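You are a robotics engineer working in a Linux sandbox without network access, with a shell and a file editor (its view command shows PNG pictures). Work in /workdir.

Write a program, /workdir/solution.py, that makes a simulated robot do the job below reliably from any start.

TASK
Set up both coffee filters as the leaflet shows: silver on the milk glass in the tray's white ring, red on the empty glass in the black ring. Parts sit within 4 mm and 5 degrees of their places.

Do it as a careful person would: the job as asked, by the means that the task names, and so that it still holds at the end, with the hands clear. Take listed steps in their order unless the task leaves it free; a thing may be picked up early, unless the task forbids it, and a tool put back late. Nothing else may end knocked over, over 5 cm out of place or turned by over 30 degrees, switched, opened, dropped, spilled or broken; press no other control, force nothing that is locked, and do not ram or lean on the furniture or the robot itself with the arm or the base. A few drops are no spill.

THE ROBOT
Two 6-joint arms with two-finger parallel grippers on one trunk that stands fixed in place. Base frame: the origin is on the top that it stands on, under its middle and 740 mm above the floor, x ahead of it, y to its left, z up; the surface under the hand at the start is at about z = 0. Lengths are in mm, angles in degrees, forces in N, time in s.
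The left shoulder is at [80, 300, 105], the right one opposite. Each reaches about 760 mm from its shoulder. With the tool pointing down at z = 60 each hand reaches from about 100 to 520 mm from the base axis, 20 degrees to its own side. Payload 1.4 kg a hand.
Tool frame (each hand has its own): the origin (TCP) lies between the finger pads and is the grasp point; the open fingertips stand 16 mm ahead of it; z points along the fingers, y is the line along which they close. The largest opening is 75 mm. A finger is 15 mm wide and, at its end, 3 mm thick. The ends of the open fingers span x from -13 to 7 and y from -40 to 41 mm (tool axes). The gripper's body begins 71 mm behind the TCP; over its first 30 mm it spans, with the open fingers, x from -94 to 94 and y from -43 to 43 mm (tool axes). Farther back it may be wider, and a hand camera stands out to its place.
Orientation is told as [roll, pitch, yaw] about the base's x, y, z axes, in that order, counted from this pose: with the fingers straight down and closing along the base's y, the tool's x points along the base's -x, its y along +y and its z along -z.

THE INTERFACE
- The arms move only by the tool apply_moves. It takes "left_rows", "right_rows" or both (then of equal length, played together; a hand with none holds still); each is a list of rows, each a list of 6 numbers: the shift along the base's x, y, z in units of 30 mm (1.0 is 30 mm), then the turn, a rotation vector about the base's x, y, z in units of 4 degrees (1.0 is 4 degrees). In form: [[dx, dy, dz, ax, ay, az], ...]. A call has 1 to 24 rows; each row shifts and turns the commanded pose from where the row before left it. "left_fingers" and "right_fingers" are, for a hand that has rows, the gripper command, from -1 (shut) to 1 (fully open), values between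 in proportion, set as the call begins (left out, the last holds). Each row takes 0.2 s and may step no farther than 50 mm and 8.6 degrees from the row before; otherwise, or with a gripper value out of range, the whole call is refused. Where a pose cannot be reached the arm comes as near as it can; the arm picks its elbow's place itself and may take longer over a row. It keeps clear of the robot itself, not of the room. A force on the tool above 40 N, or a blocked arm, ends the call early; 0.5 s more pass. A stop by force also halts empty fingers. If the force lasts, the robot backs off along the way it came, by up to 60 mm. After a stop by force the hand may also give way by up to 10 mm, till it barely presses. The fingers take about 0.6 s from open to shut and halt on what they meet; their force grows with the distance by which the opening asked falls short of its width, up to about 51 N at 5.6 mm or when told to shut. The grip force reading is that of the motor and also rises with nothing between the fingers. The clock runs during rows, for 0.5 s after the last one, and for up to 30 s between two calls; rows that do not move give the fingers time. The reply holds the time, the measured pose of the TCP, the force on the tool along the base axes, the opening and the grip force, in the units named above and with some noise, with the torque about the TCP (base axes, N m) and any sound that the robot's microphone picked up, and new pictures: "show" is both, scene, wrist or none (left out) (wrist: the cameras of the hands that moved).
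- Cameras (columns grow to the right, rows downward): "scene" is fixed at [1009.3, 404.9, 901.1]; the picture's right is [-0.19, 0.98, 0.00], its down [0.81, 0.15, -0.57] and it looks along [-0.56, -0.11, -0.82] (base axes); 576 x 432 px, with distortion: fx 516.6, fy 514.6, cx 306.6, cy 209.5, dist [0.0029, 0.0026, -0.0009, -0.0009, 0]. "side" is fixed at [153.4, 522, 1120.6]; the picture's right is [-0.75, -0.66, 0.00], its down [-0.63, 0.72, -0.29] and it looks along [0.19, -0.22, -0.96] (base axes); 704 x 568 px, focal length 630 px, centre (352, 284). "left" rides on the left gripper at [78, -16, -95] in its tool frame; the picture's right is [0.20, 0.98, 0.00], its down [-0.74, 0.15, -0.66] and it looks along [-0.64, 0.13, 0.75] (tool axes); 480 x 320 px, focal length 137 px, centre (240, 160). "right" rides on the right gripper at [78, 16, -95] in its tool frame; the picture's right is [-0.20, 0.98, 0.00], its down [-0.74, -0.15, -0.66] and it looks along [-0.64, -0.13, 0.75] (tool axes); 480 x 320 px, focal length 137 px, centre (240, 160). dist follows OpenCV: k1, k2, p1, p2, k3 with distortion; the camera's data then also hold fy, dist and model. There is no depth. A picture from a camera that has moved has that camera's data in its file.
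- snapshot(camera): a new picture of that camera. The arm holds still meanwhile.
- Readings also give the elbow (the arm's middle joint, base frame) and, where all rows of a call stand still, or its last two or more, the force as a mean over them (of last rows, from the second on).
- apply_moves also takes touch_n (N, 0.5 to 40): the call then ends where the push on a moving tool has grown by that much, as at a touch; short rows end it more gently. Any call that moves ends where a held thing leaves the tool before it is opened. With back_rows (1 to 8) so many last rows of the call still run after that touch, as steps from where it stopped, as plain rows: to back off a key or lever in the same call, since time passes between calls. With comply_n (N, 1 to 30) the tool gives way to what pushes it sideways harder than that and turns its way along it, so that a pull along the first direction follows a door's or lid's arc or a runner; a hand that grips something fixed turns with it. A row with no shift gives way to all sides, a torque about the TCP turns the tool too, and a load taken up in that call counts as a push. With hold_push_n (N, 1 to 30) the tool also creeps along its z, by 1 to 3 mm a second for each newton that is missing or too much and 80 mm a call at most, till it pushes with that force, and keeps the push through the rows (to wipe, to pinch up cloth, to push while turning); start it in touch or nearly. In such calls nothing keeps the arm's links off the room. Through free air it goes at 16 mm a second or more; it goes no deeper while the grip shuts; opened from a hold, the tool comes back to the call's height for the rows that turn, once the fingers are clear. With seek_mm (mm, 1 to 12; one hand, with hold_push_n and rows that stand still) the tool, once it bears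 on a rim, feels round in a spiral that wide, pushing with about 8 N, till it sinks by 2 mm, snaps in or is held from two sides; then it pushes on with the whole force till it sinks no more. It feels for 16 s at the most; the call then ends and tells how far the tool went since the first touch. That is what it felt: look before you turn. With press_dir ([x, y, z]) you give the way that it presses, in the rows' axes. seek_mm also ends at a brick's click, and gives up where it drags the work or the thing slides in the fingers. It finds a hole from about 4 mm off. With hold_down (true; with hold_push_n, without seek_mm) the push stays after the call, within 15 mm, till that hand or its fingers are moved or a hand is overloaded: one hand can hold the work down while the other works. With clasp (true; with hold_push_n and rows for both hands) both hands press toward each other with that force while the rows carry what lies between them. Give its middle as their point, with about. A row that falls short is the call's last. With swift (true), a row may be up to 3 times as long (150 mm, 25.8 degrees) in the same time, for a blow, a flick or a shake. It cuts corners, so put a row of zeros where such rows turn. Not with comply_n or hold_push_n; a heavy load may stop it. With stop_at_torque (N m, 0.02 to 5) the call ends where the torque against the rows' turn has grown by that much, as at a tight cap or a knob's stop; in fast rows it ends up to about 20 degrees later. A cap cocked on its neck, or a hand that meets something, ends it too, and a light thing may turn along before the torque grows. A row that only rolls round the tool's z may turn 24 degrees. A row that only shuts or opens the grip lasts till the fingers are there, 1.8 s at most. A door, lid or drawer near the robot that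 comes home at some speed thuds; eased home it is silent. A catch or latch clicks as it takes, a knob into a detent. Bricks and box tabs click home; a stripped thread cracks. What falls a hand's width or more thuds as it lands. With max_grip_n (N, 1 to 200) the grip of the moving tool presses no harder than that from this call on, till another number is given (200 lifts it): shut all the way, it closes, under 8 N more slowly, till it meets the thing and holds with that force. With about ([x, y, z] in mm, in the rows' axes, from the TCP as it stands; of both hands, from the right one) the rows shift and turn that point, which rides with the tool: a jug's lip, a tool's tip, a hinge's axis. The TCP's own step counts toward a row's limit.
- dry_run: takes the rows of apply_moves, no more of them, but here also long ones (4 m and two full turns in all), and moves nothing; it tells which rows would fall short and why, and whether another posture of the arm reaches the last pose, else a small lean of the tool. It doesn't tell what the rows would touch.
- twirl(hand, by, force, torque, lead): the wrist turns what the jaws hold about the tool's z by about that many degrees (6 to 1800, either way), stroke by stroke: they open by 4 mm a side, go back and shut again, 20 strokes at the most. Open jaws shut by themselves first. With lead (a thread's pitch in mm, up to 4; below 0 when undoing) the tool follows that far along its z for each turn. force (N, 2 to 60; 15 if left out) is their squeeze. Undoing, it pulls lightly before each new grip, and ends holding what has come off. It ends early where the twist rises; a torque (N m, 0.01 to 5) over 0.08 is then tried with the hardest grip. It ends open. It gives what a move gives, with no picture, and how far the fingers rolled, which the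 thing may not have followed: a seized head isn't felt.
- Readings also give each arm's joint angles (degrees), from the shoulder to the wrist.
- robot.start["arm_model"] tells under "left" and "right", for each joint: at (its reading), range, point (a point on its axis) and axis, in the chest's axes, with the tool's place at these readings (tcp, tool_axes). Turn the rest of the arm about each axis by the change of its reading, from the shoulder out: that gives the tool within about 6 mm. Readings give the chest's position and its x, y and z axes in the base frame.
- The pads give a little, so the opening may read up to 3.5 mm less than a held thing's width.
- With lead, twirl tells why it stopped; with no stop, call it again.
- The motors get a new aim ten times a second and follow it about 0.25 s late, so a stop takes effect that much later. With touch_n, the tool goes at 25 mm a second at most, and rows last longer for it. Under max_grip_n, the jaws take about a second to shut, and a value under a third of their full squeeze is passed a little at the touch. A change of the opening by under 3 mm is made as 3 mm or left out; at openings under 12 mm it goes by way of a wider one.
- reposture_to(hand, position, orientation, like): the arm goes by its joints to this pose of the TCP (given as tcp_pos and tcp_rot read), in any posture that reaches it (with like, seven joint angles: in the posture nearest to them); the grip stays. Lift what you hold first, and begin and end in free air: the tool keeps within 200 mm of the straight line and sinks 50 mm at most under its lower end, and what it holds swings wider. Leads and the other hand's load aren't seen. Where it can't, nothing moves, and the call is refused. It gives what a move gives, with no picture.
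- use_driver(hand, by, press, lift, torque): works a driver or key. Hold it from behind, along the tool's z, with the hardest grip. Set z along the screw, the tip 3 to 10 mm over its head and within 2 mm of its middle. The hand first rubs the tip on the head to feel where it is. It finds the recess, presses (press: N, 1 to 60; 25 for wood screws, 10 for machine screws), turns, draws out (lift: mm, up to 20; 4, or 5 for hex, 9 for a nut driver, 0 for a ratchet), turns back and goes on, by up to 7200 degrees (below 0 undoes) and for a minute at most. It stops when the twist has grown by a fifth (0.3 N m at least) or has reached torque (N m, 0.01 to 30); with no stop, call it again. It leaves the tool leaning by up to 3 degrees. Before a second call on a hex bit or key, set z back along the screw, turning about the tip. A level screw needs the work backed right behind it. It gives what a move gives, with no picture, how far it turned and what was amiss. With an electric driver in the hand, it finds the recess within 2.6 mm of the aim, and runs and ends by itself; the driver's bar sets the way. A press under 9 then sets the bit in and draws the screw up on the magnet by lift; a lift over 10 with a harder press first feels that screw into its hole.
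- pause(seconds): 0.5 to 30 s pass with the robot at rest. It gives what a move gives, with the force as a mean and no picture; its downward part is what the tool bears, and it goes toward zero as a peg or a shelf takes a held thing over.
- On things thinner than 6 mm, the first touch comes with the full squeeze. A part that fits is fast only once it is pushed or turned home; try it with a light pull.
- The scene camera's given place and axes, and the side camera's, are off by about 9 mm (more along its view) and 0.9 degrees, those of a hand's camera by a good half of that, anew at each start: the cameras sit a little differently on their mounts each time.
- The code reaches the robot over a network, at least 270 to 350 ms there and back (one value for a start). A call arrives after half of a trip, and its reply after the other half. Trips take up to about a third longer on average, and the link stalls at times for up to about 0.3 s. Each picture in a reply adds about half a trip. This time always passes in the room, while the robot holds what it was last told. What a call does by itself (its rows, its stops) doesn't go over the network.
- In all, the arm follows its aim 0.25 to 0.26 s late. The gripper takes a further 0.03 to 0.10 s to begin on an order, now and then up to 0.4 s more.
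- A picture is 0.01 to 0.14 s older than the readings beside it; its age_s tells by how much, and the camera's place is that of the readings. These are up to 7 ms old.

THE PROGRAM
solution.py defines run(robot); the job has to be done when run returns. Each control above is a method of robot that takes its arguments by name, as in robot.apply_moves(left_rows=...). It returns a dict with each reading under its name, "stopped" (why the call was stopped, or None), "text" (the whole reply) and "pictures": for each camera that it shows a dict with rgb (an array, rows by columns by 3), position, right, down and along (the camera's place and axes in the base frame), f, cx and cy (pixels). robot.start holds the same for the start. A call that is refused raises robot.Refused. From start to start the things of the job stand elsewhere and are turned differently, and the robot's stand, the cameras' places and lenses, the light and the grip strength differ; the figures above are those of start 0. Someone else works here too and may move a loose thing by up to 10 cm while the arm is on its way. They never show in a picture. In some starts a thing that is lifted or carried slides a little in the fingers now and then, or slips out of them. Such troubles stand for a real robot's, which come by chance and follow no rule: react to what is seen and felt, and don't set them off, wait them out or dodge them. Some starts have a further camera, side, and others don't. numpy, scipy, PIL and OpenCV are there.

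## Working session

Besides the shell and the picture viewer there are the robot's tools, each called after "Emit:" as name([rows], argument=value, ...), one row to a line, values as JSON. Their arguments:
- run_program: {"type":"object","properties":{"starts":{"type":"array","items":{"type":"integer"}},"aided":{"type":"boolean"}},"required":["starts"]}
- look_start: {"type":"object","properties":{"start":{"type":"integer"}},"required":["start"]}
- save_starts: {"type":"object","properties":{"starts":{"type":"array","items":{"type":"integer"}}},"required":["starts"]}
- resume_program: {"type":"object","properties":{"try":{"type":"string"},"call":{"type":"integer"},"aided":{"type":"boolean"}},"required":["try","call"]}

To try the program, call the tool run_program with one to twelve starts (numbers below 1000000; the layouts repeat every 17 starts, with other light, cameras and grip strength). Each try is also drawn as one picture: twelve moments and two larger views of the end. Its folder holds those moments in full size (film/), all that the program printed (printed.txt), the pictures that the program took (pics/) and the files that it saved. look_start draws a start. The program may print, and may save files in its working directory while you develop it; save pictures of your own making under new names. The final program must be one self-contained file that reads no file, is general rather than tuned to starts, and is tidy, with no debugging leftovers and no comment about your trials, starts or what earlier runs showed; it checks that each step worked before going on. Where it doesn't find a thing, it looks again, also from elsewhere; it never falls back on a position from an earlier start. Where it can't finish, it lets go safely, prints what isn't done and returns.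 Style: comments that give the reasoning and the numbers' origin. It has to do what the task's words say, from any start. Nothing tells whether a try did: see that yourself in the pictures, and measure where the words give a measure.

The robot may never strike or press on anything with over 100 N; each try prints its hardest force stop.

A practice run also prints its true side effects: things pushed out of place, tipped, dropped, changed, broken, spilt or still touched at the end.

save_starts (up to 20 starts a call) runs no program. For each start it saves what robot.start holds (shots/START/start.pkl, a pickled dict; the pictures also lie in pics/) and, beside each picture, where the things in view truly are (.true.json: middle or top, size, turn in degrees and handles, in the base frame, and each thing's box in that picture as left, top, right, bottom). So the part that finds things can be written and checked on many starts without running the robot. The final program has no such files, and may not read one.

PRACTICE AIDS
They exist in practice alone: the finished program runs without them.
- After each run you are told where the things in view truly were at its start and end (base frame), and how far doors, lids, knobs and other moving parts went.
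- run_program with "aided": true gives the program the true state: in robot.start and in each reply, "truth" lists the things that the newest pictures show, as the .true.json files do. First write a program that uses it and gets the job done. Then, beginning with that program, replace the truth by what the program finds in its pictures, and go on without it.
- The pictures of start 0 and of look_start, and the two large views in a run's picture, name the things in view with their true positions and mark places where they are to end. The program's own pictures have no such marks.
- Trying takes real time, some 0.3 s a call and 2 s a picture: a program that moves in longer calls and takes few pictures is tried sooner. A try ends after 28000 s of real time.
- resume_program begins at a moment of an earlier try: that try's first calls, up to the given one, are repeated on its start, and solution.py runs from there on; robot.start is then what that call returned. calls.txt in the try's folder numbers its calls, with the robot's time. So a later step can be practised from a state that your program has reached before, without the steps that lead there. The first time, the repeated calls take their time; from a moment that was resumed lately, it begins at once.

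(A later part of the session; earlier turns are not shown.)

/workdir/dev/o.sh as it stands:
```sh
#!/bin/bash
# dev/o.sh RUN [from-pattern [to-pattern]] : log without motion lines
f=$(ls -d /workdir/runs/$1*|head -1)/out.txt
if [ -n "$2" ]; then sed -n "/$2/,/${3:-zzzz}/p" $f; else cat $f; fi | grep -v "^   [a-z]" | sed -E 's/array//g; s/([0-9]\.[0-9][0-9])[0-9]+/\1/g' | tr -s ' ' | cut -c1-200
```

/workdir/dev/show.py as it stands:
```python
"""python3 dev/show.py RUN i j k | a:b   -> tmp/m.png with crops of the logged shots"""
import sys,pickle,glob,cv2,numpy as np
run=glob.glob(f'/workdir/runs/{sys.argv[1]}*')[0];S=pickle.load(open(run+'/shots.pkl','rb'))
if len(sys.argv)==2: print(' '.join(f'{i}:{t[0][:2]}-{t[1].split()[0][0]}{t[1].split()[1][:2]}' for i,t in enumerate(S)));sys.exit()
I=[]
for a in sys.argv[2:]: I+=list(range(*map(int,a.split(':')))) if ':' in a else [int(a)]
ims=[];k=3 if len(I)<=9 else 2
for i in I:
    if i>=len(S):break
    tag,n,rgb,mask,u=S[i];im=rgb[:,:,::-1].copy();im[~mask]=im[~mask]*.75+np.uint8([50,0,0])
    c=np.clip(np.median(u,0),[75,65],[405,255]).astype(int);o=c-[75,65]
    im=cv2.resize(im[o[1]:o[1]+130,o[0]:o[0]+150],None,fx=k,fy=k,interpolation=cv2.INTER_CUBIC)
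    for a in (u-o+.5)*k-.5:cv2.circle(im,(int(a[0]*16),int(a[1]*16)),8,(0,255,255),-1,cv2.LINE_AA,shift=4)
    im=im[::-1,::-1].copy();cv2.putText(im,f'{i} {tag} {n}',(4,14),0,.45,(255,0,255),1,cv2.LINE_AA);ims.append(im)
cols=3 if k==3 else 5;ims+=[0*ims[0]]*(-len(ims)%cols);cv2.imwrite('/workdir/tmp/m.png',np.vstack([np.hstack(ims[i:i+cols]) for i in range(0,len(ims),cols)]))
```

Emit:
run_program(starts=[6,7], aided=true)

```text
start 6: the program ran to its end; ended at 1199 s after 415 calls; force stops 0; side effects: coffee silver press is still touched; picture: runs/011_start6/film.png
truly, at the start (base frame, mm): coffee tray middle [256.0, -10.0, 10.0], turned -94.0 degrees; milk glass middle [509.0, -235.0, 41.0], turned -12.0 degrees; silver filter saucer middle [108.0, 94.0, 9.0], turned -14.0 degrees; silver filter chamber middle [226.0, 392.0, 26.0], turned -111.0 degrees; silver filter tamper middle [165.0, -189.0, 19.0], turned -88.0 degrees; silver filter lid middle [398.0, 145.0, 16.0], turned -116.0 degrees; empty glass middle [269.0, 232.0, 41.0], turned 74.0 degrees; red filter saucer middle [231.0, -376.0, 9.0], turned 93.0 degrees; red filter chamber middle [401.0, -160.0, 26.0], turned 116.0 degrees; red filter tamper middle [319.0, 361.0, 19.0], turned 150.0 degrees; red filter lid middle [478.0, -499.0, 16.0], turned -132.0 degrees; leaflet middle [610.0, 101.0, 133.0], turned -94.0 degrees
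truly, at the end (base frame, mm): coffee tray middle [256.0, -10.0, 10.0], turned -94.0 degrees; milk glass middle [260.0, 53.0, 50.0], turned -5.0 degrees; silver filter saucer middle [261.0, 52.0, 93.0], turned 2.0 degrees; silver filter chamber middle [261.0, 51.0, 119.0], turned 149.0 degrees; silver filter tamper middle [257.0, 54.0, 192.0], turned -45.0 degrees; silver filter lid middle [398.0, 145.0, 16.0], turned -116.0 degrees; empty glass middle [252.0, -72.0, 50.0], turned 33.0 degrees; red filter saucer middle [251.0, -72.0, 93.0], turned 166.0 degrees; red filter chamber middle [251.0, -71.0, 119.0], turned 158.0 degrees; red filter tamper middle [339.0, 368.0, 19.0], turned 124.0 degrees; red filter lid middle [478.0, -499.0, 16.0], turned -132.0 degrees; leaflet middle [610.0, 101.0, 133.0], turned -94.0 degrees
milk glass: stopped in row 7 (right hand): the held thing left the tool; the commanded pose is now the measured one
silver chamber: stopped in row 12 (left hand): the held thing left the tool; the commanded pose is now the measured one
silver tamper: the silver tamper has met the rim of the silver chamber
silver tamper: the silver tamper has met the rim of the silver chamber
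silver tamper: the silver tamper has met the rim of the silver chamber
silver tamper: the silver tamper has met the rim of the silver chamber
silver tamper: the silver tamper has met the rim of the silver chamber
silver tamper: the silver tamper has met the rim of the silver chamber
not done: silver tamper

start 7: the program ran to its end; ended at 1280 s after 501 calls; force stops 0; side effects: coffee red press is still touched; picture: runs/011_start7/film.png
truly, at the start (base frame, mm): coffee tray middle [256.0, 165.0, 10.0], turned -100.0 degrees; milk glass middle [378.0, -67.0, 41.0], turned -105.0 degrees; silver filter saucer middle [96.0, 491.0, 9.0], turned 70.0 degrees; silver filter chamber middle [328.0, 426.0, 26.0], turned 16.0 degrees; silver filter tamper middle [195.0, -224.0, 19.0], turned 96.0 degrees; silver filter lid middle [411.0, 262.0, 16.0], turned -93.0 degrees; empty glass middle [416.0, 155.0, 41.0], turned -77.0 degrees; red filter saucer middle [214.0, -83.0, 9.0], turned -56.0 degrees; red filter chamber middle [491.0, -284.0, 26.0], turned 26.0 degrees; red filter tamper middle [177.0, 377.0, 19.0], turned -14.0 degrees; red filter lid middle [286.0, -306.0, 16.0], turned -106.0 degrees; leaflet middle [618.0, 235.0, 133.0], turned -87.0 degrees
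truly, at the end (base frame, mm): coffee tray middle [256.0, 165.0, 10.0], turned -100.0 degrees; milk glass middle [268.0, 225.0, 50.0], turned -75.0 degrees; silver filter saucer middle [269.0, 225.0, 93.0], turned -30.0 degrees; silver filter chamber middle [269.0, 225.0, 119.0], turned -31.0 degrees; silver filter tamper middle [267.0, 225.0, 128.0], turned 150.0 degrees; silver filter lid middle [411.0, 262.0, 16.0], turned -93.0 degrees; empty glass middle [247.0, 102.0, 50.0], turned -101.0 degrees; red filter saucer middle [247.0, 102.0, 93.0], turned -34.0 degrees; red filter chamber middle [247.0, 102.0, 119.0], turned 90.0 degrees; red filter tamper middle [246.0, 108.0, 191.0], turned -142.0 degrees; red filter lid middle [286.0, -306.0, 16.0], turned -106.0 degrees; leaflet middle [618.0, 235.0, 133.0], turned -87.0 degrees
silver tamper: the silver tamper has met the rim of the silver chamber
silver tamper: the silver tamper has met the rim of the silver chamber
silver tamper: the silver tamper has met the rim of the silver chamber
red tamper: the red tamper has met the rim of the red chamber
red tamper: the red tamper has met the rim of the red chamber
red tamper: the red tamper has met the rim of the red chamber
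red tamper: the red tamper has shifted in the hand
red tamper: the red tamper has met the rim of the red chamber
not done: red tamper
```

```bash
cd /workdir; dev/o.sh 011_start6 "MOUNT silver tamper" | head -60; python3 dev/show.py 011_start6 | tr ' ' '\n' | grep -n "sta\|sch" | tail -75 | cut -d: -f2,3 | tr '\n' ' '
```

```text
MOUNT silver tamper 971.5 left tilt 15 0 gap 31.1 2.54 [78.22 51.15 47.82 65.83 93.27 14.18]
 locate silver tamper [ 165.54 -191.24 0.3 ] [0.61 0.71 1.04] 0.92 1.0 -> [0.89 0.14 0.06]
 locate silver tamper [ 165.57 -191.29 0.37] [ 2.04 -3.77 -2.48] 0.88 0.91 -> [ 0.81 -1.47 -0.08]
 lowered [ 1.01 1.34 -4.69]
 shut 10.9
 held [-1.86 0.35 -4.31] bias [ 1.07 -0.06 -1.85] 0.94 0.68
 track silver tamper w 10.9 [0.06 0.61 0.68] lean [ 0.25 1.25 -0.07] 0.93 0.65 -> [ 0.05 -0.01 0.87]
 track silver tamper w 10.9 [ 0.01 -0.24 0.54] lean [-0.03 0.65 0.01] 0.95 0.68 -> 0
 locate silver chamber [263.02 50.58 92.52] [-3.32 1.63 3.97] 0.67 0.51 -> [-1.54 -0.16 0.11]
 track silver tamper w 10.9 [ 0.01 -0.26 0.4 ] lean [ 0.03 1.08 -0.01] 0.97 0.66 -> 0
 locate silver chamber [263.02 50.58 92.52] [-4.25 4.17 1.16] 0.58 0.47 -> [-3.37 3.3 -0.05]
 track silver tamper w 10.9 [ 0.17 -0.34 0.83] lean [ 0.44 0.73 -0.12] 0.96 0.66 -> 0
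 locate silver chamber [263.02 50.58 92.52] None
 lowered [ 0.19 -0.3 6.22]
SETBACK silver tamper 1047.8 the silver tamper has met the rim of the silver chamber
 track silver tamper w 10.9 [ 0.17 -2.11 4.37] lean [ 2.43 0.25 -0.64] 0.95 0.7 -> [ 0. -0.12 -1.91]
 track silver tamper w 10.9 [0.05 0.61 7.6 ] lean [-2.08 -1.07 0.51] 0.94 0.66 -> [ 0.85 -0.03 1.8 ]
 track silver tamper w 10.9 [-0.16 -2.53 3.51] lean [ 1.91 0.99 -0.47] 0.93 0.69 -> [-0.25 -0.22 -2.49]
 track silver tamper w 10.9 [-0.01 -0.39 2.32] lean [ 0.16 -0.43 -0.06] 0.94 0.69 -> 0
 locate silver chamber [263.03 50.58 92.52] [0.32 0.37 1.51] 0.67 0.5 -> [1.06 0.04 0.12]
 track silver tamper w 10.9 [-0.13 -0.21 1.89] lean [-0.37 1.63 0.16] 0.9 0.68 -> [-0.32 0.32 -0.1 ]
 locate silver chamber [263.03 50.58 92.52] [-0.3 0.45 0.46] 0.68 0.43 -> [0.07 0.24 0.01]
 track silver tamper w 10.9 [-0.25 -0.12 2.75] lean [ 0.3 -0.74 -0.11] 0.91 0.68 -> 0
 locate silver chamber [263.03 50.58 92.52] [-3.04 2.07 5.17] 0.69 0.43 -> [0.68 0.08 0.34]
 lowered [-0.4 0.53 3.64]
SETBACK silver tamper 1080.2 the silver tamper has met the rim of the silver chamber
 track silver tamper w 10.9 [-0.17 1.5 -1.8 ] lean [-1.49 0.97 0.47] 0.94 0.66 -> [-0.05 0.22 1.79]
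 track silver tamper w 10.9 [-0.17 0.15 -0.82] lean [ 0.08 0.13 -0.03] 0.94 0.65 -> 0
 locate silver chamber [263.02 50.59 92.52] [ 0.51 -0.09 1.51] 0.71 0.54 -> [ 0.88 -0.87 0.13]
 track silver tamper w 10.9 [-0.02 0.14 -1.15] lean [ 0.42 -0.1 -0.13] 0.94 0.66 -> 0
 locate silver chamber [263.02 50.59 92.52] [-2.11 4.75 4.2 ] 0.56 0.51 -> [-0.19 1.13 0.12]
 track silver tamper w 10.9 [-0.02 0.1 -0.88] lean [ 0.43 -0.1 -0.14] 0.95 0.66 -> 0
 locate silver chamber [263.02 50.59 92.52] [-2.24 5.35 4.33] 0.65 0.45 -> [-0.35 1.8 0.07]
 lowered [ 0.23 -0.63 5.76]
SETBACK silver tamper 1101.4 the silver tamper has met the rim of the silver chamber
 track silver tamper w 10.9 [-0.31 -2.44 3.47] lean [ 1.37 -0.32 -0.43] 0.89 0.67 -> [ 0.13 -0.32 -2.47]
 track silver tamper w 10.9 [-0.01 0.46 7.25] lean [ 0.41 -0.16 -0.13] 0.93 0.67 -> [0.49 0.13 1.82]
 locate silver chamber [263.01 50.58 92.52] [ 1.64 -1.67 -0.42] 0.75 0.57 -> [ 1.28 -1.62 0.04]
 track silver tamper w 10.9 [-0.02 -3.54 6.14] lean [-0.96 0.36 0.3 ] 0.89 0.7 -> [ 0.51 -0.54 -3.21]
 locate silver chamber [263.01 50.58 92.52] [-4.88 0.22 4.01] 0.68 0.47 -> [-1.71 -0.37 0.04]
 track silver tamper w 10.9 [0.13 0.66 0.21] lean [-2.65 0.45 0.83] 0.83 0.69 -> [0.01 0.62 0.81]
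 locate silver chamber [263.01 50.58 92.52] [-4.19 0.3 1.61] 0.59 0.39 -> [-2.56 -0.02 -0.03]
 track silver tamper w 10.9 [-0.32 -0.06 0.41] lean [-0.07 0.23 0.01] 0.87 0.67 -> 0
 locate silver chamber [263.01 50.58 92.52] None
 lowered [-0.35 0.8 2.89]
 track silver tamper w 10.9 [ 0.84 -11.01 9.03] lean [0. 0. 0.] 0.36 0.18 -> 0
 lowered [-0.26 0.59 10.24]
SETBACK silver tamper 1133.0 the silver tamper has met the rim of the silver chamber
 track silver tamper w 10.9 [-0.28 1.23 -2.53] lean [ 1.96 1.3 -0.69] 0.88 0.67 -> [-0.57 0.1 1.5 ]
 track silver tamper w 10.9 [ 0.4 0.59 -2.33] lean [ 1.48 0.66 -0.52] 0.88 0.7 -> [-0.06 0.26 0.41]
 locate silver chamber [263.01 50.58 92.52] [ 1.66 -2.31 0.36] 0.69 0.54 -> [ 1.66 -2.44 0.09]
 track silver tamper w 10.9 [ 0.27 0.46 -2.14] lean [-0.41 -0.84 0.13] 0.92 0.68 -> 0
 locate silver chamber [263.01 50.58 92.52] [0.19 1.72 0.6 ] 0.6 0.56 -> [ 0.3 1. -0.07]
 track silver tamper w 10.9 [ 0.36 0.27 -1.58] lean [-0.45 -1.2 0.14] 0.91 0.68 -> 0
 locate silver chamber [263.01 50.58 92.52] [-0.16 4.1 3.62] 0.56 0.45 -> [0.48 0.74 0.12]
 lowered [0.05 0.22 4.4 ]
SETBACK silver tamper 1157.8 the silver tamper has met the rim of the silver chamber
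 track silver tamper w 10.9 [-0.32 -1.64 3.51] lean [ 0.16 -1.07 -0.08] 0.93 0.69 -> [-0.07 -0.17 -1.27]
 locate silver chamber [263.01 50.58 92.52] [ 1.35 -0.95 1.12] 0.73 0.53 -> [ 1.8 -1.4 0.14]
 track silver tamper w 10.9 [0.3 0.16 0.43] lean [ 1.21 1.62 -0.4 ] 0.88 0.73 -> [-0.34 0.32 0.49]
55:lo-sch 56:lo-sch 57:sh-sch 58:tr-sch 59:lo-sch 60:lo-sch 61:sh-sch 62:tr-sch 63:tr-sch 65:tr-sch 67:tr-sch 69:tr-sch 70:tr-sch 71:in-sch 72:in-sch 73:in-sch 87:lo-sta 88:lo-sta 89:sh-sta 90:tr-sta 91:tr-sta 92:lo-sch 93:tr-sta 94:lo-sch 95:tr-sta 96:lo-sch 97:tr-sta 98:tr-sta 99:tr-sta 100:tr-sta 101:lo-sch 102:tr-sta 103:lo-sch 104:tr-sta 105:lo-sch 106:tr-sta 107:tr-sta 108:lo-sch 109:tr-sta 110:lo-sch 111:tr-sta 112:lo-sch 113:tr-sta 114:tr-sta 115:lo-sch 116:tr-sta 117:lo-sch 118:tr-sta 119:lo-sch 120:tr-sta 121:lo-sch 122:tr-sta 123:tr-sta 124:tr-sta 125:lo-sch 126:tr-sta 127:lo-sch 128:tr-sta 129:lo-sch 130:tr-sta 131:lo-sch 132:tr-sta 133:lo-sch 134:tr-sta 135:lo-sch 136:tr-sta 137:tr-sta 138:tr-sta 
```

```bash
cd /workdir; wc -l src/*.py dev/*.py
```

```text
   203 src/a_kin.py
   340 src/b_see.py
   135 src/c_map.py
   175 src/d_room.py
    89 src/e_move.py
   149 src/f_plan.py
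   388 src/g_job.py
    28 dev/ba.py
   128 dev/ba2.py
    36 dev/base0.py
    28 dev/coll0.py
    24 dev/e1.py
    30 dev/e2.py
    36 dev/e3.py
    19 dev/e4.py
    47 dev/e5.py
    24 dev/e6.py
    67 dev/ex.py
    79 dev/geo.py
    36 dev/kin.py
    29 dev/kin0.py
    56 dev/lib.py
    28 dev/main.py
    13 dev/mont.py
    31 dev/plan_all.py
    11 dev/rect.py
    32 dev/s1.py
    15 dev/show.py
  2276 total
```

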